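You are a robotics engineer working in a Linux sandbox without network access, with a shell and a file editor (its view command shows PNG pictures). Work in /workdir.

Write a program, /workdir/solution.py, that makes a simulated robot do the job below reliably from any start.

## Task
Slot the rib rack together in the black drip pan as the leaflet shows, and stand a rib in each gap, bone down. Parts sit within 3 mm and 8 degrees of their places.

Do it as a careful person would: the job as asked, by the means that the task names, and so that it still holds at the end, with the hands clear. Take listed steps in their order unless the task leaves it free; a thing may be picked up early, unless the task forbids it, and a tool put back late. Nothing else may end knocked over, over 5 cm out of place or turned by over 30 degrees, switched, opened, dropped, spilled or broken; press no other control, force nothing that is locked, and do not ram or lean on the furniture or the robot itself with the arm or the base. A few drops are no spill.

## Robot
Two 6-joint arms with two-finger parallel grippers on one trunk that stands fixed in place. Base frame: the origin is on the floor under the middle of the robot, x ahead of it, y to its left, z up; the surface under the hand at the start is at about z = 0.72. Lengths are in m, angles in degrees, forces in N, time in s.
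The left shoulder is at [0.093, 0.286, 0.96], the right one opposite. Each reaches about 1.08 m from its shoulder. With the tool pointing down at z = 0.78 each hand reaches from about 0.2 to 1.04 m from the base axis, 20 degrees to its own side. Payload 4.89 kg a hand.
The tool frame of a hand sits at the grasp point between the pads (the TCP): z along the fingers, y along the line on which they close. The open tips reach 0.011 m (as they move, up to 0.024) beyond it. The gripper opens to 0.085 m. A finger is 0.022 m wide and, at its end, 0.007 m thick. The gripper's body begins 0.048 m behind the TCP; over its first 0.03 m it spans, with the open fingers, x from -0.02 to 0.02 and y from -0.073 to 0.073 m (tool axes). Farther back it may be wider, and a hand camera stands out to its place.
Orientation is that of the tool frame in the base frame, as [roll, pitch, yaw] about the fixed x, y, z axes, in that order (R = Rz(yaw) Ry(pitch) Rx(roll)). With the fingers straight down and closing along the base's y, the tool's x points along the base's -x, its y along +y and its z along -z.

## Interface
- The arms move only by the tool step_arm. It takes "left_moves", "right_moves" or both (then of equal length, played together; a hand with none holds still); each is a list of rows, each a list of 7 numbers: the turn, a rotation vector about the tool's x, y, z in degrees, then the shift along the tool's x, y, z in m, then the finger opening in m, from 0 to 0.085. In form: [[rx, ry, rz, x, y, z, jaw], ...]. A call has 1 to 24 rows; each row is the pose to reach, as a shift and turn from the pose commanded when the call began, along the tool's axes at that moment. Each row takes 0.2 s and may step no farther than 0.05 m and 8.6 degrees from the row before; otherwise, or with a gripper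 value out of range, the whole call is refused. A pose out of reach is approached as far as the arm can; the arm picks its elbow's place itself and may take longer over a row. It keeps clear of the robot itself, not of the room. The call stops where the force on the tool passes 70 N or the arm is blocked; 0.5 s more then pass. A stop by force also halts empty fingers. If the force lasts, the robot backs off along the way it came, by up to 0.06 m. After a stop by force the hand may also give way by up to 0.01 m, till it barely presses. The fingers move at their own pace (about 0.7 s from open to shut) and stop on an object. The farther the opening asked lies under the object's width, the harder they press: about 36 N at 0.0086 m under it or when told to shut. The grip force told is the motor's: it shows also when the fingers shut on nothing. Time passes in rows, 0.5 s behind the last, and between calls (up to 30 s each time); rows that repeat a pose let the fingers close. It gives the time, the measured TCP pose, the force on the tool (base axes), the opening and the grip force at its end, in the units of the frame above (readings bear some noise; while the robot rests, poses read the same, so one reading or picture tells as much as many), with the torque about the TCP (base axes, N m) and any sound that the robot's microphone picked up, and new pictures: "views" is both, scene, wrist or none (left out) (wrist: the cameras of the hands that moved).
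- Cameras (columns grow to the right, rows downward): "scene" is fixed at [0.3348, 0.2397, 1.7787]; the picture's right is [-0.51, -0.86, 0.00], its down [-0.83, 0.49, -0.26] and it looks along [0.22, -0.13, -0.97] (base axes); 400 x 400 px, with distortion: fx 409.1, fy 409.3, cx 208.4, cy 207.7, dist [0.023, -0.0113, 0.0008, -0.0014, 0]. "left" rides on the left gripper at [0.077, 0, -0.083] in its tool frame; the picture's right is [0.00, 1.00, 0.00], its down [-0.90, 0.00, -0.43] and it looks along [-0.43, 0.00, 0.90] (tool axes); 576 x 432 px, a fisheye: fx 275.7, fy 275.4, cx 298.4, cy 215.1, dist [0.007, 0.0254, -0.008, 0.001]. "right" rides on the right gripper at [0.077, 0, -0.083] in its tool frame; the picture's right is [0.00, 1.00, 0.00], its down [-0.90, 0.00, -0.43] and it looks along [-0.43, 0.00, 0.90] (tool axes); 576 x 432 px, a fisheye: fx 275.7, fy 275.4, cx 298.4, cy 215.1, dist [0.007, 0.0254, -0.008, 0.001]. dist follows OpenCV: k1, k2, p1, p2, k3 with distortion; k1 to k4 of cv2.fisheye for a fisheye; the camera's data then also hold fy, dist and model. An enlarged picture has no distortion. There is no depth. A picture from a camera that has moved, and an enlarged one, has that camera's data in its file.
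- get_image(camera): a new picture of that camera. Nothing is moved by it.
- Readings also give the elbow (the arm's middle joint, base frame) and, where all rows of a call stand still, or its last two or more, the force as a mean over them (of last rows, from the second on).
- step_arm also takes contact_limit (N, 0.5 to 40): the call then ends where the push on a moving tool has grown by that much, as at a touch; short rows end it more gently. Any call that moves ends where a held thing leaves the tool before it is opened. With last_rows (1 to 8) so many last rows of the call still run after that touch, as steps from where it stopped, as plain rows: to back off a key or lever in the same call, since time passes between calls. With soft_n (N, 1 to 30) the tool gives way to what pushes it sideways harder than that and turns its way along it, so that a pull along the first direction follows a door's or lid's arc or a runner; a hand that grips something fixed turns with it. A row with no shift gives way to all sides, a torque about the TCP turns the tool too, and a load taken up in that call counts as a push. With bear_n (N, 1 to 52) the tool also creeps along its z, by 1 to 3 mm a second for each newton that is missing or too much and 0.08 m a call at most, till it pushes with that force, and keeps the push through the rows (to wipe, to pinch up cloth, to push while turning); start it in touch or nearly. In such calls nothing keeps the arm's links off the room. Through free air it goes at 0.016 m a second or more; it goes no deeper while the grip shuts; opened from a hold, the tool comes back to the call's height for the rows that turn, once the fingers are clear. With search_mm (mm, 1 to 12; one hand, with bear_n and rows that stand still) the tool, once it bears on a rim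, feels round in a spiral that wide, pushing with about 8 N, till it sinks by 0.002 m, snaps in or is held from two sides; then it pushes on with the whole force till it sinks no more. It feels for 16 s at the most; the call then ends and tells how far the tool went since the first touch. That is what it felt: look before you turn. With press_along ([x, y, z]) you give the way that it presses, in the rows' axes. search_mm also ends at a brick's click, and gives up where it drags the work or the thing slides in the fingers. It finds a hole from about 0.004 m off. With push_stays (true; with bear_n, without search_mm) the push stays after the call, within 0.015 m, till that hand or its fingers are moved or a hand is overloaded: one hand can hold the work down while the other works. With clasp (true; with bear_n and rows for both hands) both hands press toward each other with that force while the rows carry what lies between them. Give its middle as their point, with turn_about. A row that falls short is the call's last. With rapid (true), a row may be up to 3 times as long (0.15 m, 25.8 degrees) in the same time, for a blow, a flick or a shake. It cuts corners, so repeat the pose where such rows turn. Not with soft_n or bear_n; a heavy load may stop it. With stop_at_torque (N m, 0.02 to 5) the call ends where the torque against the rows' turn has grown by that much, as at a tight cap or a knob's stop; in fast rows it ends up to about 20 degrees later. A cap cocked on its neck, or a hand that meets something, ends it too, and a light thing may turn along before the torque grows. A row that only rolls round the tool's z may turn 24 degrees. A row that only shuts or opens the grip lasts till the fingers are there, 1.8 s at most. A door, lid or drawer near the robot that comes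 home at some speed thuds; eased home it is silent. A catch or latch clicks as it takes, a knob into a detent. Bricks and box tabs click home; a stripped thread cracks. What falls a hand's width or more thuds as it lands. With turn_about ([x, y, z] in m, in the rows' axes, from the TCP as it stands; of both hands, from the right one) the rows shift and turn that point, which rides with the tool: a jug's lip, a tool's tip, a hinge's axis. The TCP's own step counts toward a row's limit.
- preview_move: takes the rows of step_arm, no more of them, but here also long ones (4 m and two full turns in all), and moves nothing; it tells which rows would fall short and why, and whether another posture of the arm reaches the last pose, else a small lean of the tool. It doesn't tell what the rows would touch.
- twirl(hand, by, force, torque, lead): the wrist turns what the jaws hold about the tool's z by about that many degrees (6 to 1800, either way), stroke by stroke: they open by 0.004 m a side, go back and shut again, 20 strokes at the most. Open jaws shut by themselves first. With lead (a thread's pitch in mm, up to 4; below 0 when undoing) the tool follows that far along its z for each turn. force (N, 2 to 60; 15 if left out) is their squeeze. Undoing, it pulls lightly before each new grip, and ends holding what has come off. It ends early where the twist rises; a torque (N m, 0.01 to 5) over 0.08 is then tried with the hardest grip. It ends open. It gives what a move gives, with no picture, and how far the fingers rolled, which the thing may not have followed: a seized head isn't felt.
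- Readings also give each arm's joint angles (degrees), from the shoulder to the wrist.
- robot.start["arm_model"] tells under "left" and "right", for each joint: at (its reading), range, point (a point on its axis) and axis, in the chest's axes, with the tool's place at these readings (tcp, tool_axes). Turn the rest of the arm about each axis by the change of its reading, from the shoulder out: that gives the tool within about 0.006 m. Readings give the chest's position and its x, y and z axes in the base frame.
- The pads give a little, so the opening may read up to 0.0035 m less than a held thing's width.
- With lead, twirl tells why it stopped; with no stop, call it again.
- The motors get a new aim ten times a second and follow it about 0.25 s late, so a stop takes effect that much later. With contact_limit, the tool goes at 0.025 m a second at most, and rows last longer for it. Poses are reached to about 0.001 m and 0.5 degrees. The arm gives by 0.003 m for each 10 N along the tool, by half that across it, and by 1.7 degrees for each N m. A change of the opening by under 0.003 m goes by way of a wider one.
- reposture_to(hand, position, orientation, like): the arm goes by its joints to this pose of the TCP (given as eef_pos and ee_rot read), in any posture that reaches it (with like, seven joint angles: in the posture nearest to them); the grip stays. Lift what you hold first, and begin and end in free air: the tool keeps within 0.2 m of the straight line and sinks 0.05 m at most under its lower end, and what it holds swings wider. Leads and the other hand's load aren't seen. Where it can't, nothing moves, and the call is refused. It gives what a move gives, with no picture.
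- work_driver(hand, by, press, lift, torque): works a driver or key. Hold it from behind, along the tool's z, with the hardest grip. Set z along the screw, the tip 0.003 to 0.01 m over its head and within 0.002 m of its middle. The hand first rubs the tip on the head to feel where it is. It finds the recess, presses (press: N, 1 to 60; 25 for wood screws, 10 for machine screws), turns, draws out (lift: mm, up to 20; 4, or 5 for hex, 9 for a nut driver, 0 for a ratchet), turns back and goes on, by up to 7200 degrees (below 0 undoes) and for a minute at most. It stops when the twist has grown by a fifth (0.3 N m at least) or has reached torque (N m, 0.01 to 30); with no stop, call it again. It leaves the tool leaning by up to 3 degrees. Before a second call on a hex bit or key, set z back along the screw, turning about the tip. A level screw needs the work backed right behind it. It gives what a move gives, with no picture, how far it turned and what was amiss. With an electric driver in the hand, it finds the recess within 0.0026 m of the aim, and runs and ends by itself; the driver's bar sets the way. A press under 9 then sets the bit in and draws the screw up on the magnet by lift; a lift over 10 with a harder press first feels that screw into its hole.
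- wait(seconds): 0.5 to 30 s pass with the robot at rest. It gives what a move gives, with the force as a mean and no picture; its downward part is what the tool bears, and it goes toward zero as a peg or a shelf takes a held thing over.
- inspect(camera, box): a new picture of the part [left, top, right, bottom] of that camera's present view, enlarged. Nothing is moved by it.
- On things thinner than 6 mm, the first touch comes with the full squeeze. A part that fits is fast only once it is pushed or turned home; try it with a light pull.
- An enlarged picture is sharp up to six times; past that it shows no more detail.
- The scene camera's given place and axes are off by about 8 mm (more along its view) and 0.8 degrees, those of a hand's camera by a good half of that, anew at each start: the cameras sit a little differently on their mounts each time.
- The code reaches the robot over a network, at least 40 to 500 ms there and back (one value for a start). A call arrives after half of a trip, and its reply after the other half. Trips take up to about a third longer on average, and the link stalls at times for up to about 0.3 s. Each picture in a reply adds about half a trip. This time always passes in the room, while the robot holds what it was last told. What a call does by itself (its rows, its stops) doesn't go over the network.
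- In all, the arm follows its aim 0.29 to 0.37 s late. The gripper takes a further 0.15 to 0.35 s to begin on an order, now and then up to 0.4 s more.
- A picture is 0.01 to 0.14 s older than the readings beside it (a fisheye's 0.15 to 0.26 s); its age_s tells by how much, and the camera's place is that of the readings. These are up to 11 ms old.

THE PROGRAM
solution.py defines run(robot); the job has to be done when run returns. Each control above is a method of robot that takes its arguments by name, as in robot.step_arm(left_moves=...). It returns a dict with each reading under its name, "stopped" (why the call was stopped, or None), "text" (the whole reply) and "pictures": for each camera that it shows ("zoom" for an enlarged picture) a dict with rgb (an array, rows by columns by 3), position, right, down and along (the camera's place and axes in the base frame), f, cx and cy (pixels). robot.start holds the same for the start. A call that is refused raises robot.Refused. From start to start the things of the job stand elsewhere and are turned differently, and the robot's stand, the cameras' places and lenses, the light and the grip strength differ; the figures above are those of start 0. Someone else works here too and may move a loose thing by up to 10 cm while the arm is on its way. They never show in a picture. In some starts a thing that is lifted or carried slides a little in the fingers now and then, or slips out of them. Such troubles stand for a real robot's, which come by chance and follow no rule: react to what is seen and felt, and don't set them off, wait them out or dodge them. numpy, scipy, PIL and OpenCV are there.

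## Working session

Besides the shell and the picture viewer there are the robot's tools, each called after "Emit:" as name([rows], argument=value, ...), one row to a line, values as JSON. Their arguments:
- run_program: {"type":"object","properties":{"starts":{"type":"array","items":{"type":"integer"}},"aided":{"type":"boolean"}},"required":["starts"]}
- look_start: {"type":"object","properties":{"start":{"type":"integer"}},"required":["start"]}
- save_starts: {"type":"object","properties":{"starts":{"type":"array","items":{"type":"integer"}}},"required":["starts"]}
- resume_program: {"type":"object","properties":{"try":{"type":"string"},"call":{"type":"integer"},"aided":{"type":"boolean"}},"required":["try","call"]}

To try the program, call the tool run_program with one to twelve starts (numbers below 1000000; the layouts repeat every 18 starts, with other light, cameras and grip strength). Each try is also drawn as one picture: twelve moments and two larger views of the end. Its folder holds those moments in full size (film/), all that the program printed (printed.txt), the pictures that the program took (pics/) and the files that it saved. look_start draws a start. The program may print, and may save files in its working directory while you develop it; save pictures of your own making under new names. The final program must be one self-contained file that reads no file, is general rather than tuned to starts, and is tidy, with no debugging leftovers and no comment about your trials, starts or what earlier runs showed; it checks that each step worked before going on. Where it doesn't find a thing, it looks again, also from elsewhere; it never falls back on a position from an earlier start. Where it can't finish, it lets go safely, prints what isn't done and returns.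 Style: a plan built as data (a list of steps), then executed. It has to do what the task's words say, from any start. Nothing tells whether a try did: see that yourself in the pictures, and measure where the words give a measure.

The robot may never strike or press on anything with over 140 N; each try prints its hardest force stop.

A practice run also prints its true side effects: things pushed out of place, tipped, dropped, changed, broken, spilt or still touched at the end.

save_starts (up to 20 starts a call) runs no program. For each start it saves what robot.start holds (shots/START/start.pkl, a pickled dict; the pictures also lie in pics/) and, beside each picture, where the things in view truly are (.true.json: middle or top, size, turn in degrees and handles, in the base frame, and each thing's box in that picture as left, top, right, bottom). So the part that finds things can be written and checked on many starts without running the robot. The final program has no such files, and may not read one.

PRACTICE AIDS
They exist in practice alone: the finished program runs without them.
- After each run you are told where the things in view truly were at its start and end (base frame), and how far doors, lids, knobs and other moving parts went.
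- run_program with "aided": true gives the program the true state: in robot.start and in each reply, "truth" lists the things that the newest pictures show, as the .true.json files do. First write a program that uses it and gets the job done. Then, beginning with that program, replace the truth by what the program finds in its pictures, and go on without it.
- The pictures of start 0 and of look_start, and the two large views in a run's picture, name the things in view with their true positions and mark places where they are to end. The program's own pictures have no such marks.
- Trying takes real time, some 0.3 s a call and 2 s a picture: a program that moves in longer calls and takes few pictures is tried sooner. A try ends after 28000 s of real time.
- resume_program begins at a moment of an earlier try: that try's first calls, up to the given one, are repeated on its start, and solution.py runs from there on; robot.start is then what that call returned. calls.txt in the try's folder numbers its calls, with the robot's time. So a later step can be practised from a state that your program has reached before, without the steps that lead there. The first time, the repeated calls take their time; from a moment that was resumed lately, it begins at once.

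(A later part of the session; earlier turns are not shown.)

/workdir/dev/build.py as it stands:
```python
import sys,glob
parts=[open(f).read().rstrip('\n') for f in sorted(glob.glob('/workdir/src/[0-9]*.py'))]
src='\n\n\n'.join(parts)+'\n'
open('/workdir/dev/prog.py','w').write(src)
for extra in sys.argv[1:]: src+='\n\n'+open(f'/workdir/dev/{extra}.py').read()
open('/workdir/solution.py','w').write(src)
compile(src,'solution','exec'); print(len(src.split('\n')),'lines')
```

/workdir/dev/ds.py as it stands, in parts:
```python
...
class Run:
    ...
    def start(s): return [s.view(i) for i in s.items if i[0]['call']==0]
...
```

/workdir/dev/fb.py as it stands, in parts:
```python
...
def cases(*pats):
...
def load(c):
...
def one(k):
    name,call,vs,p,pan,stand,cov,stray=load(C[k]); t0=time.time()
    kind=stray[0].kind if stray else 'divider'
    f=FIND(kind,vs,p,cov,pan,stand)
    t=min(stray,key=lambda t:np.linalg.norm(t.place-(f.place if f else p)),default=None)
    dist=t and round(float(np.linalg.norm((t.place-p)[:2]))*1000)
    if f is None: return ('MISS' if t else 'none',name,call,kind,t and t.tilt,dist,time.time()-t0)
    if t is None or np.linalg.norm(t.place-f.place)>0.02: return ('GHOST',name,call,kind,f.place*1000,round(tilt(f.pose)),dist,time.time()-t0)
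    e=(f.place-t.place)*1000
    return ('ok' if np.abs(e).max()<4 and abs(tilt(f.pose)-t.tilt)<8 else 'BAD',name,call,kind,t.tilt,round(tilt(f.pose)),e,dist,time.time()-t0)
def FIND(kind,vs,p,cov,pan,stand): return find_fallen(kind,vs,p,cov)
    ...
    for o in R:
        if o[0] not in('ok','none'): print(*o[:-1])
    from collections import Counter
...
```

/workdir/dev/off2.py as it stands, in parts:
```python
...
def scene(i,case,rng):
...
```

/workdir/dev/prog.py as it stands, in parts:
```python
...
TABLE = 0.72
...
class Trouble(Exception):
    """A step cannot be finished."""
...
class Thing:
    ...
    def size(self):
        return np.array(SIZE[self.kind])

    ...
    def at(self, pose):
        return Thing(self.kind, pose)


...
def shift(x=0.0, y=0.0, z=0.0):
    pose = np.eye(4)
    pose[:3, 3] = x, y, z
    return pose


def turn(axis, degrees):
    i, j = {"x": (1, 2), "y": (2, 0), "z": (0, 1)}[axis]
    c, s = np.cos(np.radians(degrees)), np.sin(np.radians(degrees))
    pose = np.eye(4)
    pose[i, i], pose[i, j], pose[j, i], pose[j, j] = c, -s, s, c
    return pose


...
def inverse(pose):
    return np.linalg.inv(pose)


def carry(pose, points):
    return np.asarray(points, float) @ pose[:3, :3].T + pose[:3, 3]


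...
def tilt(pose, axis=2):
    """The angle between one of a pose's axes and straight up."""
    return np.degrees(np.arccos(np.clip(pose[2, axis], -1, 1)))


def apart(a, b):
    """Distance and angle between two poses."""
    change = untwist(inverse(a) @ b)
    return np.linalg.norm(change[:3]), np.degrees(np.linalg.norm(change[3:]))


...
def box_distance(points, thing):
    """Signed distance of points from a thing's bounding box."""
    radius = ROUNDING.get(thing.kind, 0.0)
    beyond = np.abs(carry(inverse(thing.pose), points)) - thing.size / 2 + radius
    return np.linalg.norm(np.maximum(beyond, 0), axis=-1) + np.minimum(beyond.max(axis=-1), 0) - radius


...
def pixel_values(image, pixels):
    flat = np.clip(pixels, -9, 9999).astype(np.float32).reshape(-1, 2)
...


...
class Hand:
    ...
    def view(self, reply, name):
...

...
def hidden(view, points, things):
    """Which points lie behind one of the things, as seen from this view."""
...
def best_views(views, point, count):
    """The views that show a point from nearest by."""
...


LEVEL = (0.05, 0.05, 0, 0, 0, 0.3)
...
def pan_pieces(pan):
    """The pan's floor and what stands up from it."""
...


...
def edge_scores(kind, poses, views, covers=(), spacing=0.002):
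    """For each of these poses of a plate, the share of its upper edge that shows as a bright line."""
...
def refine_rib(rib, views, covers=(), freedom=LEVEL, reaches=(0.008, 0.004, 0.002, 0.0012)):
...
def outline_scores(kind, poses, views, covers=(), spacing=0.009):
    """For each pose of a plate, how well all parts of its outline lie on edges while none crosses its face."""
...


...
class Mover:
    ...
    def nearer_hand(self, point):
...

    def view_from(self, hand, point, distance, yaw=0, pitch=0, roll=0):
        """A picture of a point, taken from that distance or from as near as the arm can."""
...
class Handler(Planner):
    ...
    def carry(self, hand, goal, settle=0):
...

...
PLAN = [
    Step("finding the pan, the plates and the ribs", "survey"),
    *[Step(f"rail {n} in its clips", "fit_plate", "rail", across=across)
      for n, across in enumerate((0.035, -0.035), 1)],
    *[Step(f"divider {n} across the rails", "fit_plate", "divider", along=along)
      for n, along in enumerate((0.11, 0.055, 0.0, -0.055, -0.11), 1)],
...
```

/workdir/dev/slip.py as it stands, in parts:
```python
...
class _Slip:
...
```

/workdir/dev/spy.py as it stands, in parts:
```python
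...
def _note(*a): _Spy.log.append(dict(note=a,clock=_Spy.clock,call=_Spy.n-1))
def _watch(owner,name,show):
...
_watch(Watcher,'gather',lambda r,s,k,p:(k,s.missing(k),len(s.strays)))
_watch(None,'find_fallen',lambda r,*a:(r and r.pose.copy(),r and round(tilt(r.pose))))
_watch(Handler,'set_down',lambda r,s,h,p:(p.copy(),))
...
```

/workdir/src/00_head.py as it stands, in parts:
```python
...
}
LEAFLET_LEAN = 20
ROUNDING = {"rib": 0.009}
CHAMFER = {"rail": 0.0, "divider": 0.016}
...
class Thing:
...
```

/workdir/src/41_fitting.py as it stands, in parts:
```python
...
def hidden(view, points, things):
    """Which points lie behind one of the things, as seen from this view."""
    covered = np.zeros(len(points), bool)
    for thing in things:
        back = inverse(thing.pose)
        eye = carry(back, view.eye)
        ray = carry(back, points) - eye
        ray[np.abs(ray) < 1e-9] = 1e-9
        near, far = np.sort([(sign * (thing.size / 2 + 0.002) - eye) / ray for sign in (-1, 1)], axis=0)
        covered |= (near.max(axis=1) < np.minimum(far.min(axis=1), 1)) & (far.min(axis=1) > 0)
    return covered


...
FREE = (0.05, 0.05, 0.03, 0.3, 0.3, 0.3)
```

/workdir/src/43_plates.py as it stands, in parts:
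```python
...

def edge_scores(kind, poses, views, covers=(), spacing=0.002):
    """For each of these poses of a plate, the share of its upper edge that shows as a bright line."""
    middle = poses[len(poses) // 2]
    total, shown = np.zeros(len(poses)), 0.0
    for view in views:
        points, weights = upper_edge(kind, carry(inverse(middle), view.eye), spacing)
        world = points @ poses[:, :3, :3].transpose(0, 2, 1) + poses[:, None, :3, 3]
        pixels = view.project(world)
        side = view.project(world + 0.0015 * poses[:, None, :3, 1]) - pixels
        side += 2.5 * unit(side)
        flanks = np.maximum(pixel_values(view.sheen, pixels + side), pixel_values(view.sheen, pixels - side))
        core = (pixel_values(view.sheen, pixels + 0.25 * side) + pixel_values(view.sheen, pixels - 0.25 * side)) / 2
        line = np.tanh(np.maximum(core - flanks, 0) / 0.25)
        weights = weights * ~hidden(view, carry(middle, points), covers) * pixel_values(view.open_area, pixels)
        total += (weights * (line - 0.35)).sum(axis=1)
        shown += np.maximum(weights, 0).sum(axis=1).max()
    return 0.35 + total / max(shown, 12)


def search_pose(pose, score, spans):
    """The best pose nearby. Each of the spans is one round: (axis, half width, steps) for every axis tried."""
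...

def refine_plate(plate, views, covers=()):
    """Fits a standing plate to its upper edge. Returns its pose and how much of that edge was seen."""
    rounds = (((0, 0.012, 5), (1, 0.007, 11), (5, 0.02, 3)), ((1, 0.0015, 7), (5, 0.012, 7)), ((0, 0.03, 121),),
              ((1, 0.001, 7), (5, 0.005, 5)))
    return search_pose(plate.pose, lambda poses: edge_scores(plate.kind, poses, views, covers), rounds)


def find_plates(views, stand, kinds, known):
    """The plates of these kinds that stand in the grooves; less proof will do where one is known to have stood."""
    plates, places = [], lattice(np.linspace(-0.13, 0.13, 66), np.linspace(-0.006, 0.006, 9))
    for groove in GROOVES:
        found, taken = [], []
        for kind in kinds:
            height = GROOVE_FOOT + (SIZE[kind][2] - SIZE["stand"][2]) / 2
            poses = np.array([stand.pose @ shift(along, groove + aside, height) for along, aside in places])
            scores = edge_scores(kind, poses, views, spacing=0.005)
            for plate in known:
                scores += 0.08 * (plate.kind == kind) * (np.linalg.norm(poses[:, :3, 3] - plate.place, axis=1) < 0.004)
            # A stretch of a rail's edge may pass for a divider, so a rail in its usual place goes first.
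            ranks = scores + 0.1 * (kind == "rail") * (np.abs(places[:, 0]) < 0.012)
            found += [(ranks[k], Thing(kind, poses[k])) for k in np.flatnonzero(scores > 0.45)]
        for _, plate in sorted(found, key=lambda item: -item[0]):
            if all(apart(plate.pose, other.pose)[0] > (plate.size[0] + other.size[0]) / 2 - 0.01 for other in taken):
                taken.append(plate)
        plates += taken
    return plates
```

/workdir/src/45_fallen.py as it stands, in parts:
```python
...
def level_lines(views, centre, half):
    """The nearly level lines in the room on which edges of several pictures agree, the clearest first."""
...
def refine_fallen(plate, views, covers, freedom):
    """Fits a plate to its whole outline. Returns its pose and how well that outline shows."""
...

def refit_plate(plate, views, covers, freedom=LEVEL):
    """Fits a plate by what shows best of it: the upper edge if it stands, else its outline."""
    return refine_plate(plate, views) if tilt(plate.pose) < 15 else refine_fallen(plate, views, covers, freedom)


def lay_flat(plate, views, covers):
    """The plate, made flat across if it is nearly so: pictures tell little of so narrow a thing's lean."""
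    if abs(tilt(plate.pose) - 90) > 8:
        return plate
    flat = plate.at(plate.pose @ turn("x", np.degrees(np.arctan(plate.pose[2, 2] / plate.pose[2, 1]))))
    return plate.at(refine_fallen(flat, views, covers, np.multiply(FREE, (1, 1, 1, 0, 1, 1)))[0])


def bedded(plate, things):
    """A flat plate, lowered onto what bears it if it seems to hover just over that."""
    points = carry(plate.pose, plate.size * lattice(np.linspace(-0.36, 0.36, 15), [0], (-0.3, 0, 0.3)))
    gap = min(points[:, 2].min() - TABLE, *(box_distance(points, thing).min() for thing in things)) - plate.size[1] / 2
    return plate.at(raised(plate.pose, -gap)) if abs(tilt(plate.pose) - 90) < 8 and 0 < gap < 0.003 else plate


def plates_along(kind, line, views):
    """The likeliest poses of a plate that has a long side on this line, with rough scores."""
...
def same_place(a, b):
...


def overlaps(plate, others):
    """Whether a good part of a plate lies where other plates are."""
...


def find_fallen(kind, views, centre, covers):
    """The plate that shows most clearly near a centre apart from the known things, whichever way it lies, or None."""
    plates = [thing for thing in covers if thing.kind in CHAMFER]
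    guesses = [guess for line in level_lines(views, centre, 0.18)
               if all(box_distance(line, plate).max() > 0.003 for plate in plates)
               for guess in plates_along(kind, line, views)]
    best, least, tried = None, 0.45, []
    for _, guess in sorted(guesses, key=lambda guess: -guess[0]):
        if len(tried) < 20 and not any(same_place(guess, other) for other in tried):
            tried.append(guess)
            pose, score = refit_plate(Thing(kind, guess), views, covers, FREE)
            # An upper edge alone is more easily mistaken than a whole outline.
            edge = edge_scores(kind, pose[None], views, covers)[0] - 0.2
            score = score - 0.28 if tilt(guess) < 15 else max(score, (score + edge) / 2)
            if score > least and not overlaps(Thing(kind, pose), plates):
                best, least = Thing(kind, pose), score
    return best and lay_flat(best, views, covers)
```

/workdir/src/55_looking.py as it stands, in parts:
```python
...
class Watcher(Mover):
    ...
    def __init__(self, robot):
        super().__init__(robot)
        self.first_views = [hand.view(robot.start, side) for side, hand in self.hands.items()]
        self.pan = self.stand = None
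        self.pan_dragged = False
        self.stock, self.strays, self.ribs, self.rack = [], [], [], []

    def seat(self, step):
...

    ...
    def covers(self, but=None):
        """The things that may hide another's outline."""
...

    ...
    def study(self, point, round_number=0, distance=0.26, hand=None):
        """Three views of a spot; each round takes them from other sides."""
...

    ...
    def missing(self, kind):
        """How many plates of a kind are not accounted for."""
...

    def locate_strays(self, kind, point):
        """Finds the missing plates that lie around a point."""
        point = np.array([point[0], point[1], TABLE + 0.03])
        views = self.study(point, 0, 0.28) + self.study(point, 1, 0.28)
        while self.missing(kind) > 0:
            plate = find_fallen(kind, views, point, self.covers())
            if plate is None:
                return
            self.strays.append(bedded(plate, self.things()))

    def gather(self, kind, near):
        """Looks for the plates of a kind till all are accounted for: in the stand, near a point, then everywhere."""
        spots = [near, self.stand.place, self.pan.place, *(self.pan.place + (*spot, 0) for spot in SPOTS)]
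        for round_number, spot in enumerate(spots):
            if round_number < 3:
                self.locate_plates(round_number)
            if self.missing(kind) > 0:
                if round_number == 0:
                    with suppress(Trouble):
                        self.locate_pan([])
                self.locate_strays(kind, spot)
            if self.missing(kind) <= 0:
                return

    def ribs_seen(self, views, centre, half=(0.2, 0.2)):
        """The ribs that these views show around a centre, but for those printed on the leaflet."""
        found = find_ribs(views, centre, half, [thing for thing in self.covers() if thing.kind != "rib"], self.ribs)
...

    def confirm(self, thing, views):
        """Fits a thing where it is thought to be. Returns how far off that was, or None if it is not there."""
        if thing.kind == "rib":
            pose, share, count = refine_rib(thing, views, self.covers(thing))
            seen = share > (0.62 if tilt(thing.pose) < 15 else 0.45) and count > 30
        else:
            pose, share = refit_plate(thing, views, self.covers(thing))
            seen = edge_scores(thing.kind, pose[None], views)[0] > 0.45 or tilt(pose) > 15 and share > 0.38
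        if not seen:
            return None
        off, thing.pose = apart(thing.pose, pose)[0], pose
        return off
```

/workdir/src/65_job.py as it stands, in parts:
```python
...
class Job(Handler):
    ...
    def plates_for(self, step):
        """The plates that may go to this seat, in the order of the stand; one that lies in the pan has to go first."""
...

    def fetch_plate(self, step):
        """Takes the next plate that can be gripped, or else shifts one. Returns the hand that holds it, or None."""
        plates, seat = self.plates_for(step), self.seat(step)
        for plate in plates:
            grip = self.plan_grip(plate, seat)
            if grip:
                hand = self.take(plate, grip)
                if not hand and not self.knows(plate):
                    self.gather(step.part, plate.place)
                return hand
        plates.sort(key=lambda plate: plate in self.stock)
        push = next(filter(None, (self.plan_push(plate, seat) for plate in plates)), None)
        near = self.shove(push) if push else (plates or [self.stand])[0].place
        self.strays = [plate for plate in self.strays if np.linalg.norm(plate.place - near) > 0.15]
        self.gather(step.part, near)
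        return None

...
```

```bash
cd /workdir; python3 - <<'EOF'
p='src/45_fallen.py'; s=open(p).read()
old=s[s.index('def find_fallen('):]
new='''def find_fallen(kind, views, centre, covers):
    """The plate that shows most clearly near a centre apart from the known things, however it lies, and its score."""
    plates = [thing for thing in covers if thing.kind in CHAMFER]
    guesses = [guess for line in level_lines(views, centre, 0.18)
               if all(box_distance(line, plate).max() > 0.003 for plate in plates)
               for guess in plates_along(kind, line, views)]
    best, best_score, tried = None, 0.0, []
    for _, guess in sorted(guesses, key=lambda guess: -guess[0]):
        if len(tried) < 20 and not any(same_place(guess, other) for other in tried):
            tried.append(guess)
            pose, score = refit_plate(Thing(kind, guess), views, covers, FREE)
            # An upper edge alone is more easily mistaken than a whole outline.
            score -= 0.28 * (tilt(guess) < 15)
            if score > best_score and not overlaps(Thing(kind, pose), plates):
                best, best_score = Thing(kind, pose), score
    return best and lay_flat(best, views, covers), best_score
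'''
s=s.replace(old,new); open(p,'w').write(s)
p='src/41_fitting.py'; s=open(p).read()
s=s.replace('''    """Which points lie behind one of the things, as seen from this view."""''','''    """Which points lie behind one of the things, as seen from this view; a part also spoils what is next to it."""''')
s=s.replace('''        near, far = np.sort([(sign * (thing.size / 2 + 0.002) - eye) / ray for sign in (-1, 1)], axis=0)''','''        half = thing.size / 2 + (-0.002 if thing.kind in BEARERS else 0.002)
        near, far = np.sort([(sign * half - eye) / ray for sign in (-1, 1)], axis=0)''')
open(p,'w').write(s)
p='src/00_head.py'; s=open(p).read()
s=s.replace('''LEAFLET_LEAN = 20
''','''BEARERS = ("stand", "floor", "long rim", "short rim", "clip")
LEAFLET_LEAN = 20
''')
open(p,'w').write(s)
EOF
grep -n "self.stand, \*self.covers\|covers(" src/*.py | grep -v "def "
cd dev; python3 - <<'EOF'
s=open('fb.py').read()
s=s.replace("    f=FIND(kind,vs,p,cov,pan,stand)\n","    f,sc=find_fallen(kind,vs,p,cov+[stand]+pan_pieces(pan))\n    name+=f' {sc:.2f}'\n    if sc<0.3: f=None\n")
s=s.replace("        if o[0] not in('ok','none'): print(*o[:-1])","        if o[0] not in('none',): print(*o[:-1])")
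open('fb.py','w').write(s)
EOF
export OMP_NUM_THREADS=1 OPENBLAS_NUM_THREADS=1;  time python3 fb.py '019_*' '02*'
```

```text
src/55_looking.py:84:            pan.pose, share, count = fit_pan(pan, views, self.covers())
src/55_looking.py:94:        pose, share, count = refine_pan(self.pan, [view], [self.stand, *self.covers()])
src/55_looking.py:127:            plate = find_fallen(kind, views, point, self.covers())
src/55_looking.py:148:        found = find_ribs(views, centre, half, [thing for thing in self.covers() if thing.kind != "rib"], self.ribs)
src/55_looking.py:176:            pose, share, count = refine_rib(thing, views, self.covers(thing))
src/55_looking.py:179:            pose, share = refit_plate(thing, views, self.covers(thing))
ok 019_start103 0.72 86 rail 90 90 [0.14 0.56 0.71] 44
ok 019_start103 0.71 104 rail 90 90 [0.14 0.78 0.75] 55
ok 019_start103 0.54 122 rail 90 90 [ 0.24  1.76 -1.31] 233
ok 019_start94 0.65 97 rail 90 90 [0.78 0.29 3.42] 13
ok 019_start99 0.70 103 rail 90 90 [ 0.97 -0.62  1.53] 17
ok 019_start99 0.71 172 rail 90 90 [ 0.93 -0.41  1.49] 15
ok 019_start99 0.70 214 rail 90 90 [ 0.67 -0.04  1.15] 11
ok 019_start99 0.72 302 divider 90 90 [ 0.15 -0.18  1.19] 20
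ok 019_start99 0.75 320 divider 90 90 [ 0.29 -0.02  1.43] 77
ok 021_start132 0.75 220 divider 87 90 [-0.68 -0.63  0.69] 122
GHOST 023_start142 0.43 166 divider [797.75 116.79 733.37] 106 None
ok 023_start76 0.69 59 rail 90 90 [ 0.55 -1.18  0.9 ] 83
ok 023_start76 0.75 131 rail 91 90 [ 0.36 -1.19  0.39] 43
ok 023_start76 0.75 243 divider 90 90 [-0.26 -1.32  1.47] 81
ok 023_start76 0.71 339 divider 90 90 [ 0.09 -1.02  0.7 ] 125
ok 023_start76 0.74 370 divider 90 90 [-0.25 -0.51  1.46] 24
ok 024_start151 0.62 72 rail 90 90 [-1.04  1.02  1.41] 133
ok 024_start168 0.72 166 divider 90 90 [-0.18  1.7   0.5 ] 137
ok 025_start174 0.80 205 divider 90 90 [-0.85  1.17  0.93] 10
ok 025_start175 0.78 72 rail 90 90 [-0.5   1.3   0.46] 18
ok 025_start175 0.37 262 divider 45 46 [ 1.28  0.   -1.38] 163
ok 025_start175 0.47 280 divider 45 44 [ 0.5   0.66 -1.01] 81
GHOST 025_start175 0.35 298 divider [710.74  -1.61 764.78] 105 161
GHOST 025_start175 0.39 310 divider [ 656.72 -205.22  727.45] 90 441
GHOST 025_start175 0.43 322 divider [ 944.15 -296.1   783.53] 37 433
GHOST 025_start175 0.37 334 divider [708.67 -20.48 789.9 ] 109 190
GHOST 025_start175 0.36 346 divider [ 760.88 -132.21  753.1 ] 50 252
GHOST 025_start175 0.38 358 divider [709.15 -25.85 788.78] 90 62
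ok 025_start175 0.47 433 divider 46 45 [ 0.84  0.6  -1.51] 82
GHOST 025_start175 0.34 451 divider [725.81  65.25 763.23] 90 81
ok 025_start175 0.37 469 divider 46 47 [ 0.81 -0.13 -1.27] 160
GHOST 025_start175 0.39 481 divider [ 653.73 -208.35  727.9 ] 112 439
GHOST 025_start175 0.39 493 divider [ 943.76 -297.95  783.57] 36 434
GHOST 025_start175 0.45 505 divider [710.05 -20.92 782.18] 44 188
GHOST 025_start175 0.32 517 divider [ 703.32 -210.6   763.67] 90 250
GHOST 025_start175 0.35 529 divider [710.13 -24.42 787.14] 100 64
ok 025_start175 0.48 553 divider 46 45 [ 0.6   0.57 -1.34] 82
GHOST 025_start176 0.33 59 divider [ 656.54 -169.37  749.15] 45 None
BAD 025_start176 0.56 159 divider 22 1 [  4.97 -10.88  -2.6 ] 39
ok 025_start176 0.57 209 rail 4 0 [ 1.03  0.44 -2.53] 121
ok 025_start177 0.70 59 rail 4 4 [-0.97  0.62 -1.53] 24
ok 025_start177 0.69 94 rail 4 4 [-0.63  1.   -1.5 ] 4
GHOST 025_start177 0.31 253 divider [ 698.21 -124.04  746.12] 40 None
ok 025_start178 0.71 81 rail 5 5 [ 0.76  0.17 -0.57] 49
ok 025_start178 0.62 274 divider 90 90 [0.7  0.58 1.21] 76
ok 025_start178 0.71 305 divider 90 90 [0.33 0.25 1.33] 50
ok 025_start178 0.77 336 divider 90 90 [0.81 0.47 1.07] 33
ok 025_start179 0.77 81 rail 93 90 [ 0.32 -1.12  0.26] 45
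GHOST 025_start179 0.31 175 divider [752.92  78.4  788.97] 106 None
ok 025_start180 0.78 92 rail 90 90 [-0.37  0.89  1.07] 5
ok 025_start181 0.78 59 rail 91 90 [-0.28  0.77  0.81] 25
GHOST 025_start181 0.31 186 divider [780.61  75.52 737.73] 69 None
ok 025_start182 0.63 253 divider 4 0 [ 0.75 -1.61  0.22] 61
ok 025_start182 0.63 281 divider 4 0 [-0.5  -1.61  0.17] 46
ok 025_start182 0.63 309 divider 4 0 [-0.02 -1.72 -0.02] 45
ok 025_start182 0.63 337 divider 4 0 [-0.52 -1.73 -0.24] 45
ok 025_start182 0.62 365 divider 4 1 [-0.47 -1.64  0.6 ] 46
ok 025_start182 0.64 393 divider 4 1 [-0.51 -1.74  0.24] 46
ok 025_start182 0.63 421 divider 4 0 [-0.23 -1.62  0.39] 45
ok 025_start182 0.62 449 divider 4 0 [-0.66 -1.82 -0.32] 47
ok 025_start182 0.64 477 divider 45 46 [-0.39  0.62 -0.37] 6
ok 025_start183 0.80 93 rail 90 90 [-0.91  0.6   0.5 ] 21
GHOST 025_start183 0.38 213 divider [782.28  26.29 733.91] 71 None
Counter({'ok': 44, 'GHOST': 18, 'none': 3, 'BAD': 1}) 16.46702170010769
real	9m15.847s
user	16m33.215s
sys	0m5.033s
```

```bash
cd /workdir; python3 - <<'EOF'
p='src/45_fallen.py'; s=open(p).read()
old=s[s.index('def find_fallen('):]
new='''def rate_fallen(plate, views, covers):
    """A plate fitted freely, and how surely it is one: an upper edge alone is more easily mistaken than an outline."""
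    pose, score = refit_plate(plate, views, covers, FREE)
    return plate.at(pose), score - 0.28 * (tilt(plate.pose) < 15)


def find_fallen(kind, views, centre, covers):
    """The plate that shows most clearly near a centre apart from the known things, however it lies, and its score."""
    plates = [thing for thing in covers if thing.kind in CHAMFER]
    guesses = [guess for line in level_lines(views, centre, 0.18)
               if all(box_distance(line, plate).max() > 0.003 for plate in plates)
               for guess in plates_along(kind, line, views)]
    tried = []
    for _, guess in sorted(guesses, key=lambda guess: -guess[0]):
        if len(tried) < 20 and not any(same_place(guess, other) for other in tried):
            tried.append(guess)
    fits = [rate_fallen(Thing(kind, guess), views, covers) for guess in tried]
    return max((fit for fit in fits if not overlaps(fit[0], plates)), key=lambda fit: fit[1], default=(None, 0.0))
'''
s=s.replace(old,new); open(p,'w').write(s)
p='src/55_looking.py'; s=open(p).read()
old=s[s.index('    def locate_strays('):s.index('    def gather(')]
new='''    def face(self, plate):
        """Three views of a plate from the side to which its upper face is turned."""
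        ahead, left, _ = np.degrees(np.arcsin(plate.pose[:3, 1])) * np.sign(plate.pose[2, 1])
        pitch, roll, hand = np.clip(-ahead, 0, 20), np.clip(-left, -22, 22), self.nearer_hand(plate.place)
        return [self.view_from(hand, plate.place, 0.23, 0, pitch + more, roll + aside)
                for more, aside in ((-10, 10), (12, 0), (-10, -10))]

    def locate_strays(self, kind, point):
        """Finds the missing plates that lie around a point. A doubtful find has to show in new views as well."""
        point = np.array([point[0], point[1], TABLE + 0.03])
        views = self.study(point, self.vain_searches, 0.28) + self.study(point, self.vain_searches + 1, 0.28)
        while self.missing(kind) > 0:
            things = self.things()
            plate, score = find_fallen(kind, views, point, things)
            if 0.34 < score < 0.52:
                facing = self.face(plate)
                plate, _ = rate_fallen(plate, facing + best_views(views, plate.place, 4), things)
                score = rate_fallen(plate, facing, things)[1] + 0.1
                views = views + facing
            if score < 0.52:
                return
            self.strays.append(bedded(lay_flat(plate, views, things), things))

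'''
s=s.replace(old,new)
s=s.replace('''            if self.missing(kind) <= 0:
                return

    def ribs_seen''','''            if self.missing(kind) <= 0:
                return
        self.vain_searches += 1

    def ribs_seen''')
s=s.replace('''        self.pan_dragged = False
        self.stock,''','''        self.pan_dragged, self.vain_searches = False, 0
        self.stock,''')
s=s.replace("pose, share = refit_plate(thing, views, self.covers(thing))","pose, share = refit_plate(thing, views, self.things(thing))")
open(p,'w').write(s)
p='src/65_job.py'; s=open(p).read()
s=s.replace('''        plates, seat = self.plates_for(step), self.seat(step)
''','''        plates, seat = self.plates_for(step), self.seat(step)
        if not plates and self.vain_searches > 3:
            raise Trouble(f"a {step.part} is not to be found")
''')
open(p,'w').write(s)
p='dev/spy.py'; s=open(p).read()
s=s.replace("_watch(None,'find_fallen',lambda r,*a:(r and r.pose.copy(),r and round(tilt(r.pose))))","_watch(None,'find_fallen',lambda r,*a:(r[0] and r[0].pose.copy(),r[0] and f'{tilt(r[0].pose):.0f}/{r[1]:.2f}'))")
open(p,'w').write(s)
EOF
cd dev; python3 lg.py 025_start176 143 262 divider | grep -E "^[0-9]+ [0-9]+ |!!|\(0\." | cut -c1-230 | head -70
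```

```text
  !! 117 224.1 ['bear_down', 'work_in', 'insert'] [] stopped in row 2 (left hand): it sank and bears again, or is held from two sides; the comm
143 276.6 r go travel [0.634, 0.2777, 0.8968] [180.0, 15.0, 175.3] w 0.0029 F [1.2, -0.5, -1.7]  (0.787, 0.266, 0.76, -4.0, 0) (0.635, 0.278, 0.867, -5.0, 0) (0.641, 0.347, 0.76, -4.0, 0) (0.638, 0.312, 0.76, -4.0, 0) (0.79, 0.301
143 277 take divider right right [0.6357 0.2777 0.76  ] 0.6713
  !! 144 278.9 ['go', 'travel', 'carry'] ['heard: thud'] 
144 278.9 r go travel [0.7578, 0.1045, 0.8966] [179.9, 15.1, 179.4] w 0.0146 F [-0.1, -0.6, -1.7]  (0.728, 0.131, 0.754, 0.0, 22)
145 280 SLIP divider [0.7579 0.1044 0.8966]
145 280 lower raised Dropped()
151 286 locate_plates [0.7101 0.2712 0.7305] dddd
157 295 locate_pan [ 0.7589 -0.0053  0.732 ]
169 313 find_fallen [0.7332 0.1201 0.7515] 1
169 313 gather divider 0 1
173 330 confirm divider 0.0008 [0.7324 0.1204 0.7515]
175 332 confirm divider 0.0031 [0.7356 0.1202 0.7514]
177 334.9 r close_on take [0.7587, 0.12, 0.7829] [179.9, -1.3, 179.0] w 0.0204 F [0.4, 1.2, 0.1] STOP (0.729, 0.131, 0.754, 0.0, 22)
177 335 close_on divider right False 0.0204 [0.4 1.2 0.1]
179 337 take divider right None [0.7356 0.1202 0.7514] 1.4694
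183 341 confirm divider 0.0025 [0.7331 0.1204 0.7515]
185 343 confirm divider 0.002 [0.735  0.1202 0.7515]
187 346 close_on divider right False 0.0203 [ 0.   1.2 -0.4]
189 349 take divider right None [0.735  0.1202 0.7515] 1.4693
193 357.9 r shove fetch_plate [0.6632, 0.1222, 0.7745] [180.0, -0.1, -91.1] w 0.0 F [-0.7, 0.1, -0.8] STOP (0.738, 0.132, 0.754, -1.0, 23)
195 360 shove [0.735  0.1202 0.7515] right [ 0.035  -0.0007 -0.    ] 0.4196
201 368 locate_plates [0.7101 0.2712 0.7305] dddd
207 377 locate_pan [ 0.7604 -0.0054  0.732 ]
219 395 find_fallen [0.7426 0.1202 0.7517] 1
219 395 gather divider 0 1
223 407 confirm divider 0.0006 [0.7421 0.1204 0.7517]
225 409 confirm divider 0.003 [0.7451 0.1204 0.7516]
228 413.2 r set_jaw close_on [0.7416, 0.1235, 0.7847] [179.0, 13.8, 179.2] w 0.0031 F [-0.1, 7.7, 5.3]  (0.737, 0.124, 0.756, 0.0, 2)
228 413 close_on divider right True 0.0031 [-0.1  7.7  5.3]
229 414.5 r lift _arming [0.7419, 0.122, 0.7994] [179.4, 13.4, 179.3] w 0.0031 F [-0.5, 4.6, -2.5]  (0.737, 0.123, 0.771, 0.0, 1)
230 415.8 r go travel [0.7434, 0.1197, 0.8981] [-180.0, 13.6, 179.1] w 0.003 F [-1.1, 0.6, -2.3]  (0.739, 0.12, 0.869, -1.0, 0)
230 416 take divider right right [0.7451 0.1204 0.7516] 0.3649
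231 417.1 r go travel [0.757, 0.104, 0.8996] [-179.9, 15.2, 179.1] w 0.003 F [-0.6, -0.1, -2.8]  (0.753, 0.104, 0.871, -1.0, 1)
233 419.2 r go travel [0.7544, -0.0063, 0.9705] [-179.9, 0.1, 180.0] w 0.003 F [0.4, -0.6, -0.5]  (0.743, -0.006, 0.944, 0.0, 14)
235 421.5 r go travel [0.6436, -0.0548, 0.9701] [164.4, 27.1, 172.4] w 0.003 F [-0.1, 0.1, -1.8]  (0.646, -0.048, 0.942, -4.0, 20)
236 pic r look view_from (0.647, -0.048, 0.942, -4.0, 20)
237 424.1 r go travel [0.722, 0.0822, 0.969] [-158.1, 7.4, -176.9] w 0.003 F [0.0, -0.6, -1.8]  (0.715, 0.072, 0.943, -2.0, 22)
238 424 locate_pan [ 0.7606 -0.0174  0.732 ]
238 424 check_pan [ 0.7606 -0.0174  0.732 ]
239 426.3 r go travel [0.7575, 0.0927, 0.9] [179.9, 14.9, 179.4] w 0.003 F [0.2, 0.1, -1.5]  (0.754, 0.093, 0.871, -1.0, 1)
240 427.5 r go travel [0.7575, 0.0928, 0.8442] [179.9, 15.0, 179.4] w 0.003 F [0.0, -0.1, -1.7]  (0.754, 0.093, 0.815, -1.0, 1)
241 429.9 r lower insert [0.7566, 0.0919, 0.8184] [180.0, 14.9, 179.5] w 0.003 F [0.0, -1.0, -1.5] STOP (0.753, 0.092, 0.79, 0.0, 1)
241 430 lower divider 1 across the rails [0.7569 0.0926 0.795 ] [-0.0003 -0.0007  0.0234]
242 432.6 r bear_down work_in [0.7572, 0.092, 0.8051] [180.0, 15.2, 179.6] w 0.0032 F [0.4, -3.2, 5.1]  (0.753, 0.092, 0.776, 0.0, 0)
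243 449.6 r bear_down work_in [0.7499, 0.0904, 0.8045] [178.6, 15.8, 178.4] w 0.0032 F [0.9, -5.8, 8.0]  (0.746, 0.091, 0.776, -1.0, 1)
243 450 work_in 4 0.0095
244 452.4 r set_jaw let_go [0.7499, 0.0902, 0.8046] [178.7, 15.8, 178.5] w 0.0119 F [-0.3, 0.7, -0.4]  (0.746, 0.091, 0.776, -1.0, 0)
252 462 locate_pan [ 0.7617 -0.019   0.732 ]
256 476 feel_height divider 1 across the rails 0.0137
260 479 confirm divider 0.0171 [0.7461 0.092  0.7757]
260 479 take divider right None [0.7461 0.092  0.7757] 0.0038
```

```bash
cd /workdir/dev; export OMP_NUM_THREADS=1 OPENBLAS_NUM_THREADS=1; cat > e15.py <<'EOF'
from fb import *
C=[c for c in cases('025_start17[6-9]','025_start18[013]') if c[4] is not None and tilt(c[4])<15]
def go(c):
    name,call,vs,p,pan,stand,cov,stray=load(c); pose=c[4]
    allp=[t for t in stray+cov if t.kind in CHAMFER]; t=min(allp,key=lambda t:np.linalg.norm(t.place-pose[:3,3])); cov=[x for x in cov if x is not t]+[stand]+pan_pieces(pan)
    top=shift(z=t.size[2]/2); rolls=np.arange(-32,33,4)
    P=np.array([pose@top@turn('x',r)@inverse(top) for r in rolls]); sc=outline_scores(t.kind,P,vs,cov,0.004)
    return f'{name} {call} {t.kind} true {t.tilt} est {tilt(pose):.0f} best {rolls[sc.argmax()]} '+' '.join(f'{s*100:.0f}' for s in sc)
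from multiprocessing import Pool
with Pool(2) as p: print(*p.map(go,C),sep='\n')
EOF
python3 e15.py
```

```text
025_start176 59 rail true 0 est 1 best 12 12 12 12 13 15 15 18 26 29 27 32 36 34 32 26 19 16
025_start176 159 divider true 22 est 1 best -24 20 34 35 35 26 19 18 18 19 17 18 21 21 20 17 14 14
025_start176 209 divider true 23 est 1 best 24 10 11 17 18 18 15 12 14 14 13 15 20 28 35 38 36 20
025_start177 59 rail true 4 est 4 best 0 14 13 14 16 17 21 26 35 41 41 34 34 33 26 22 16 11
025_start177 94 rail true 4 est 4 best 0 13 13 15 18 21 24 30 36 42 39 35 31 33 32 28 21 11
025_start177 253 divider true 0 est 1 best 0 13 18 20 22 20 20 18 31 39 32 20 19 20 25 26 23 16
025_start178 81 rail true 5 est 5 best 0 13 12 12 14 17 22 32 44 44 34 29 28 28 24 22 17 17
025_start179 175 divider true 0 est 2 best 0 14 20 20 22 17 15 16 30 41 33 22 18 18 22 24 21 14
025_start180 166 divider true 0 est 1 best 0 17 15 19 23 19 17 18 32 42 33 22 23 24 28 23 20 13
025_start181 186 divider true 0 est 0 best 0 15 21 24 24 18 18 22 34 43 33 19 21 23 26 24 19 15
025_start183 213 divider true 0 est 2 best 0 13 20 24 24 22 19 23 33 42 32 21 17 18 23 23 21 13
```

```bash
cd /workdir; python3 - <<'EOF'
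p='src/45_fallen.py'; s=open(p).read()
old=s[s.index('def lay_flat('):s.index('def bedded(')]
new='''def settle_lean(plate, views, covers):
    """The plate with its lean put right: by its outline if only its upper edge was fitted, and flat if nearly so."""
    if tilt(plate.pose) < 15:
        top, rolls = shift(z=plate.size[2] / 2), np.arange(-32, 33, 4)
        poses = np.array([plate.pose @ top @ turn("x", roll) @ inverse(top) for roll in rolls])
        return plate.at(poses[(outline_scores(plate.kind, poses, views, covers, 0.004) + 0.1 * (rolls == 0)).argmax()])
    if abs(tilt(plate.pose) - 90) > 8:
        return plate
    flat = plate.at(plate.pose @ turn("x", np.degrees(np.arctan(plate.pose[2, 2] / plate.pose[2, 1]))))
    return plate.at(refine_fallen(flat, views, covers, np.multiply(FREE, (1, 1, 1, 0, 1, 1)))[0])


'''
s=s.replace(old,new); open(p,'w').write(s)
EOF
sed -i 's/lay_flat(/settle_lean(/' src/55_looking.py; cd dev; export OMP_NUM_THREADS=1 OPENBLAS_NUM_THREADS=1; cat > e15.py <<'EOF'
from fb import *
r=Run('025_start182'); C=cases('025_start182')
for c in C[2:6]:
    name,call,vs,p,pan,stand,cov,stray=load(c); t=Thing('divider',c[4]); cov=cov+[stand]+pan_pieces(pan)
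    V=[v for v in r.views('take') if call<v.call<call+18]
    pose,sh=refit_plate(t,V,cov); print(call,len(V),t.place*1000,pose[:3,3]*1000,round(sh,2),edge_scores('divider',pose[None],V)[0].round(2),edge_scores('divider',t.pose[None],V)[0].round(2))
EOF
python3 e15.py
```

```text
253 2 [724.75 125.59 768.05] [728.16 124.68 768.05] 0.28 0.29 0.74
281 2 [724.66 126.71 767.29] [727.76 124.84 767.29] 0.25 0.29 0.75
309 2 [724.92 126.39 767.06] [728.21 125.1  767.06] 0.25 0.28 0.58
337 2 [724.85 126.46 767.2 ] [728.01 125.   767.2 ] 0.27 0.28 0.69
```

```bash
cd /workdir; python3 - <<'EOF'
p='src/43_plates.py'; s=open(p).read()
old=s[s.index('def refine_plate('):s.index('def find_plates(')]
new='''def refine_plate(plate, views, reach=0.03):
    """Fits a plate to its upper edge. Returns its pose and how much of that edge was seen."""
    rounds = (((0, 0.4 * reach, 5), (1, 0.23 * reach, 11), (5, 0.02, 3)), ((1, 0.0015, 7), (5, 0.012, 7)),
              ((0, reach, 121),), ((1, 0.001, 7), (5, 0.005, 5)))
    return search_pose(plate.pose, lambda poses: edge_scores(plate.kind, poses, views), rounds)


'''
s=s.replace(old,new)
s=s.replace("def edge_scores(kind, poses, views, covers=(), spacing=0.002):","def edge_scores(kind, poses, views, spacing=0.002):")
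s=s.replace("weights = weights * ~hidden(view, carry(middle, points), covers) * pixel_values(view.open_area, pixels)","weights = weights * pixel_values(view.open_area, pixels)")
open(p,'w').write(s)
p='src/45_fallen.py'; s=open(p).read()
old=s[s.index('def refit_plate('):s.index('def settle_lean(')]
s=s.replace(old,'')
old=s[s.index('def rate_fallen('):s.index('def find_fallen(')]
new='''def rate_fallen(plate, views, covers):
    """A plate fitted by its outline, and its score; if it stands, by its upper edge, which is more easily mistaken."""
    stands = tilt(plate.pose) < 15
    pose, score = refine_plate(plate, views) if stands else refine_fallen(plate, views, covers, FREE)
    return plate.at(pose), score - 0.28 * stands


'''
s=s.replace(old,new); open(p,'w').write(s)
p='src/55_looking.py'; s=open(p).read()
old=s[s.index('    def confirm('):]
new='''    def confirm(self, thing, views):
        """Fits a thing where it is thought to be. Returns how far off that was, or None if it is not there."""
        stands, seen = tilt(thing.pose) < 15, False
        if thing.kind == "rib":
            pose, share, count = refine_rib(thing, views, self.covers(thing))
            seen = share > (0.62 if stands else 0.45) and count > 30
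        elif not stands:
            pose, share = refine_fallen(thing, views, self.things(thing), LEVEL)
            seen = share > 0.38
        if not seen and thing.kind != "rib" and tilt(thing.pose) < 60:
            pose, share = refine_plate(thing, views, 0.03 if stands else 0.005)
            seen = share > 0.45
        if not seen:
            return None
        off, thing.pose = apart(thing.pose, pose)[0], pose
        return off
'''
s=s.replace(old,new); open(p,'w').write(s)
EOF
grep -n "edge_scores(\|refine_plate(\|refit_plate" src/*.py; cd dev; export OMP_NUM_THREADS=1 OPENBLAS_NUM_THREADS=1; sed -i 's/pose,sh=refit_plate(t,V,cov)/pose,sh=refine_plate(t,V,0.005)/' e15.py; python3 e15.py
```

```text
src/43_plates.py:31:def edge_scores(kind, poses, views, spacing=0.002):
src/43_plates.py:65:def refine_plate(plate, views, reach=0.03):
src/43_plates.py:69:    return search_pose(plate.pose, lambda poses: edge_scores(plate.kind, poses, views), rounds)
src/43_plates.py:80:            scores = edge_scores(kind, poses, views, spacing=0.005)
src/45_fallen.py:141:                                  lambda poses: edge_scores(kind, poses, views, spacing=0.005), rounds)
src/45_fallen.py:159:    pose, score = refine_plate(plate, views) if stands else refine_fallen(plate, views, covers, FREE)
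src/55_looking.py:197:            pose, share = refine_plate(thing, views, 0.03 if stands else 0.005)
253 2 [724.75 125.59 768.05] [723.52 126.06 768.46] 0.83 0.83 0.74
281 2 [724.66 126.71 767.29] [723.92 126.86 767.44] 0.76 0.76 0.75
309 2 [724.92 126.39 767.06] [723.96 126.83 767.5 ] 0.82 0.82 0.58
337 2 [724.85 126.46 767.2 ] [724.01 126.84 767.58] 0.82 0.82 0.69
```

```bash
cd /workdir/dev; python3 - <<'EOF'
import numpy as np,glob
from PIL import Image
S=lambda d:int(np.array(Image.open(sorted(glob.glob(f'/workdir/runs/{d}/pics/*scene.png'))[0]).convert('RGB')).astype(int).sum())
P=[S(d) for d in('025_start175','025_start182','025_start176')]; R=[S(d) for d in('024_start148','024_start153')]
open('randmix.py','w').write(f'''# ---- dev only: mixed slips
_run0=_run
def _run(robot):
    seed=int(np.asarray(robot.start['pictures']['scene']['rgb']).sum()); rng=np.random.default_rng(seed)
    if seed in {R}:
        _Slip.plan={{('rib',int(rng.integers(0,2))):int(rng.integers(11,21)),('rib',int(rng.integers(3,5))):int(rng.integers(7,20))}}
    elif seed in {P}:
        _Slip.plan={{('rail',int(rng.integers(0,2))):int(rng.integers(6,22)),('divider',int(rng.integers(0,5))):int(rng.integers(6,16))}}
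        PLAN[:]=[s for s in PLAN if s.action in('survey','fit_plate','withdraw')]
    else:
        _Slip.plan={{('divider',int(rng.integers(0,5))):int(rng.integers(8,17)),('rib',int(rng.integers(1,4))):int(rng.integers(9,20))}}
    _note('plan',_Slip.plan); _run0(robot)
''')
EOF
cd ..; python3 dev/build.py spy slip randmix; cd dev; export OMP_NUM_THREADS=1 OPENBLAS_NUM_THREADS=1; timeout 400 python3 offline.py | cut -c1-200
```

```text
2176 lines
0 [0.71 0.04] l0.2 l1.4 r0.4 r5.0 l0.4 l0.4 [l 160 t28 h-88 3.0] l0.5 | r0.2 r0.2 r0.2 r0.2 2s
1 [ 0.76 -0.01] l0.2 l2.1 r0.4 r5.9 r0.4 r1.5 [l 160 t28 h-82 2.9] r0.4 | r0.2 r0.2 r0.2 r0.6 2s
2 [ 0.76 -0.01] l0.2 l3.4 r0.4 r1.5 l1.5 [l 160 t28 h-109 2.9] r0.4 [l 190 t28 h-84 3.4] r0.4 | r0.2 r0.2 r0.2 r1.5 3s
3 no stand
4 [ 0.76 -0.06] r0.2 r0.9 r0.0 r1.4 r0.4 r2.3 r0.4 | r0.2 r0.2 r0.2 r0.5 0s
5 [ 0.76 -0.06] r0.2 r2.1 r0.0 r2.2 r0.4 r3.2 r0.4 | r0.2 r0.2 r0.2 none[ 1.   -0.26] 1s
6 [ 0.76 -0.01] l0.2 l1.0 r0.4 r3.7 r0.4 r4.8 r1.4 | r0.2 r0.2 r0.2 r0.5 0s
7 [0.76 0.09] l0.2 l0.9 l0.4 l2.8 l0.4 l5.7 l0.4 | l0.2 r0.2 r0.2 r0.2 0s
8 [ 0.76 -0.02] l0.2 r2.1 r0.4 r3.7 r0.4 l0.8 [l 160 t28 h-90 2.9] r0.4 | r0.2 r0.2 r0.2 r0.2 1s
9 [ 0.76 -0.21] r0.2 r0.9 r0.0 r0.0 r0.0 r0.4 r0.0 | r0.2 r0.2 r0.2 r0.2 0s
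10 [0.76 0.04] l0.2 l1.3 r1.4 l1.4 l1.4 [l 190 t28 h-93 3.4] l0.4 [l 70 t28 h-93 6.2] l5.2 | r0.2 r0.2 r0.2 r1.4 3s
11 [ 0.76 -0.11] r0.5 r3.8 r0.4 r2.9 r0.4 r4.8 r1.2 | r0.1 r0.2 r0.2 r0.6 1s
12 [ 0.76 -0.01] l0.2 l2.2 r1.4 r4.2 l3.8 [l 160 t28 h-117 3.9] r1.4 [l 70 t28 h-117 30.0] [l 110 t28 h-92 4.8] | r0.2 r0.2 r0.2 r0.4 4s
13 [ 0.71 -0.11] r0.2 r0.9 r0.0 r1.5 r0.0 r1.5 r0.0 | r0.2 r0.2 r0.2 r0.2 0s
14 [ 0.76 -0.01] r0.2 l2.0 r0.4 r3.7 l0.6 l0.4 [l 70 t28 h-94 3.3] r2.3 | r0.1 r0.2 r1.4 r2.8 3s
15 [0.71 0.04] l0.2 l0.9 r0.4 r5.8 r1.4 l1.4 [l 190 t28 h-90 3.5] l0.5 | r0.1 r0.2 r0.2 r0.5 2s
16 [ 0.76 -0.01] l0.2 l1.7 r1.2 r1.5 r2.3 [l 110 t28 h-110 3.1] r1.5 [l 160 t28 h-110 4.0] r1.5 | r0.2 r0.2 r0.2 r1.4 3s
17 [ 0.76 -0.01] l0.2 l3.2 r0.4 r4.3 l1.1 l0.8 [l 70 t28 h-93 4.1] r3.1 | r0.2 r2.5 r0.2 l2.8 5s
```

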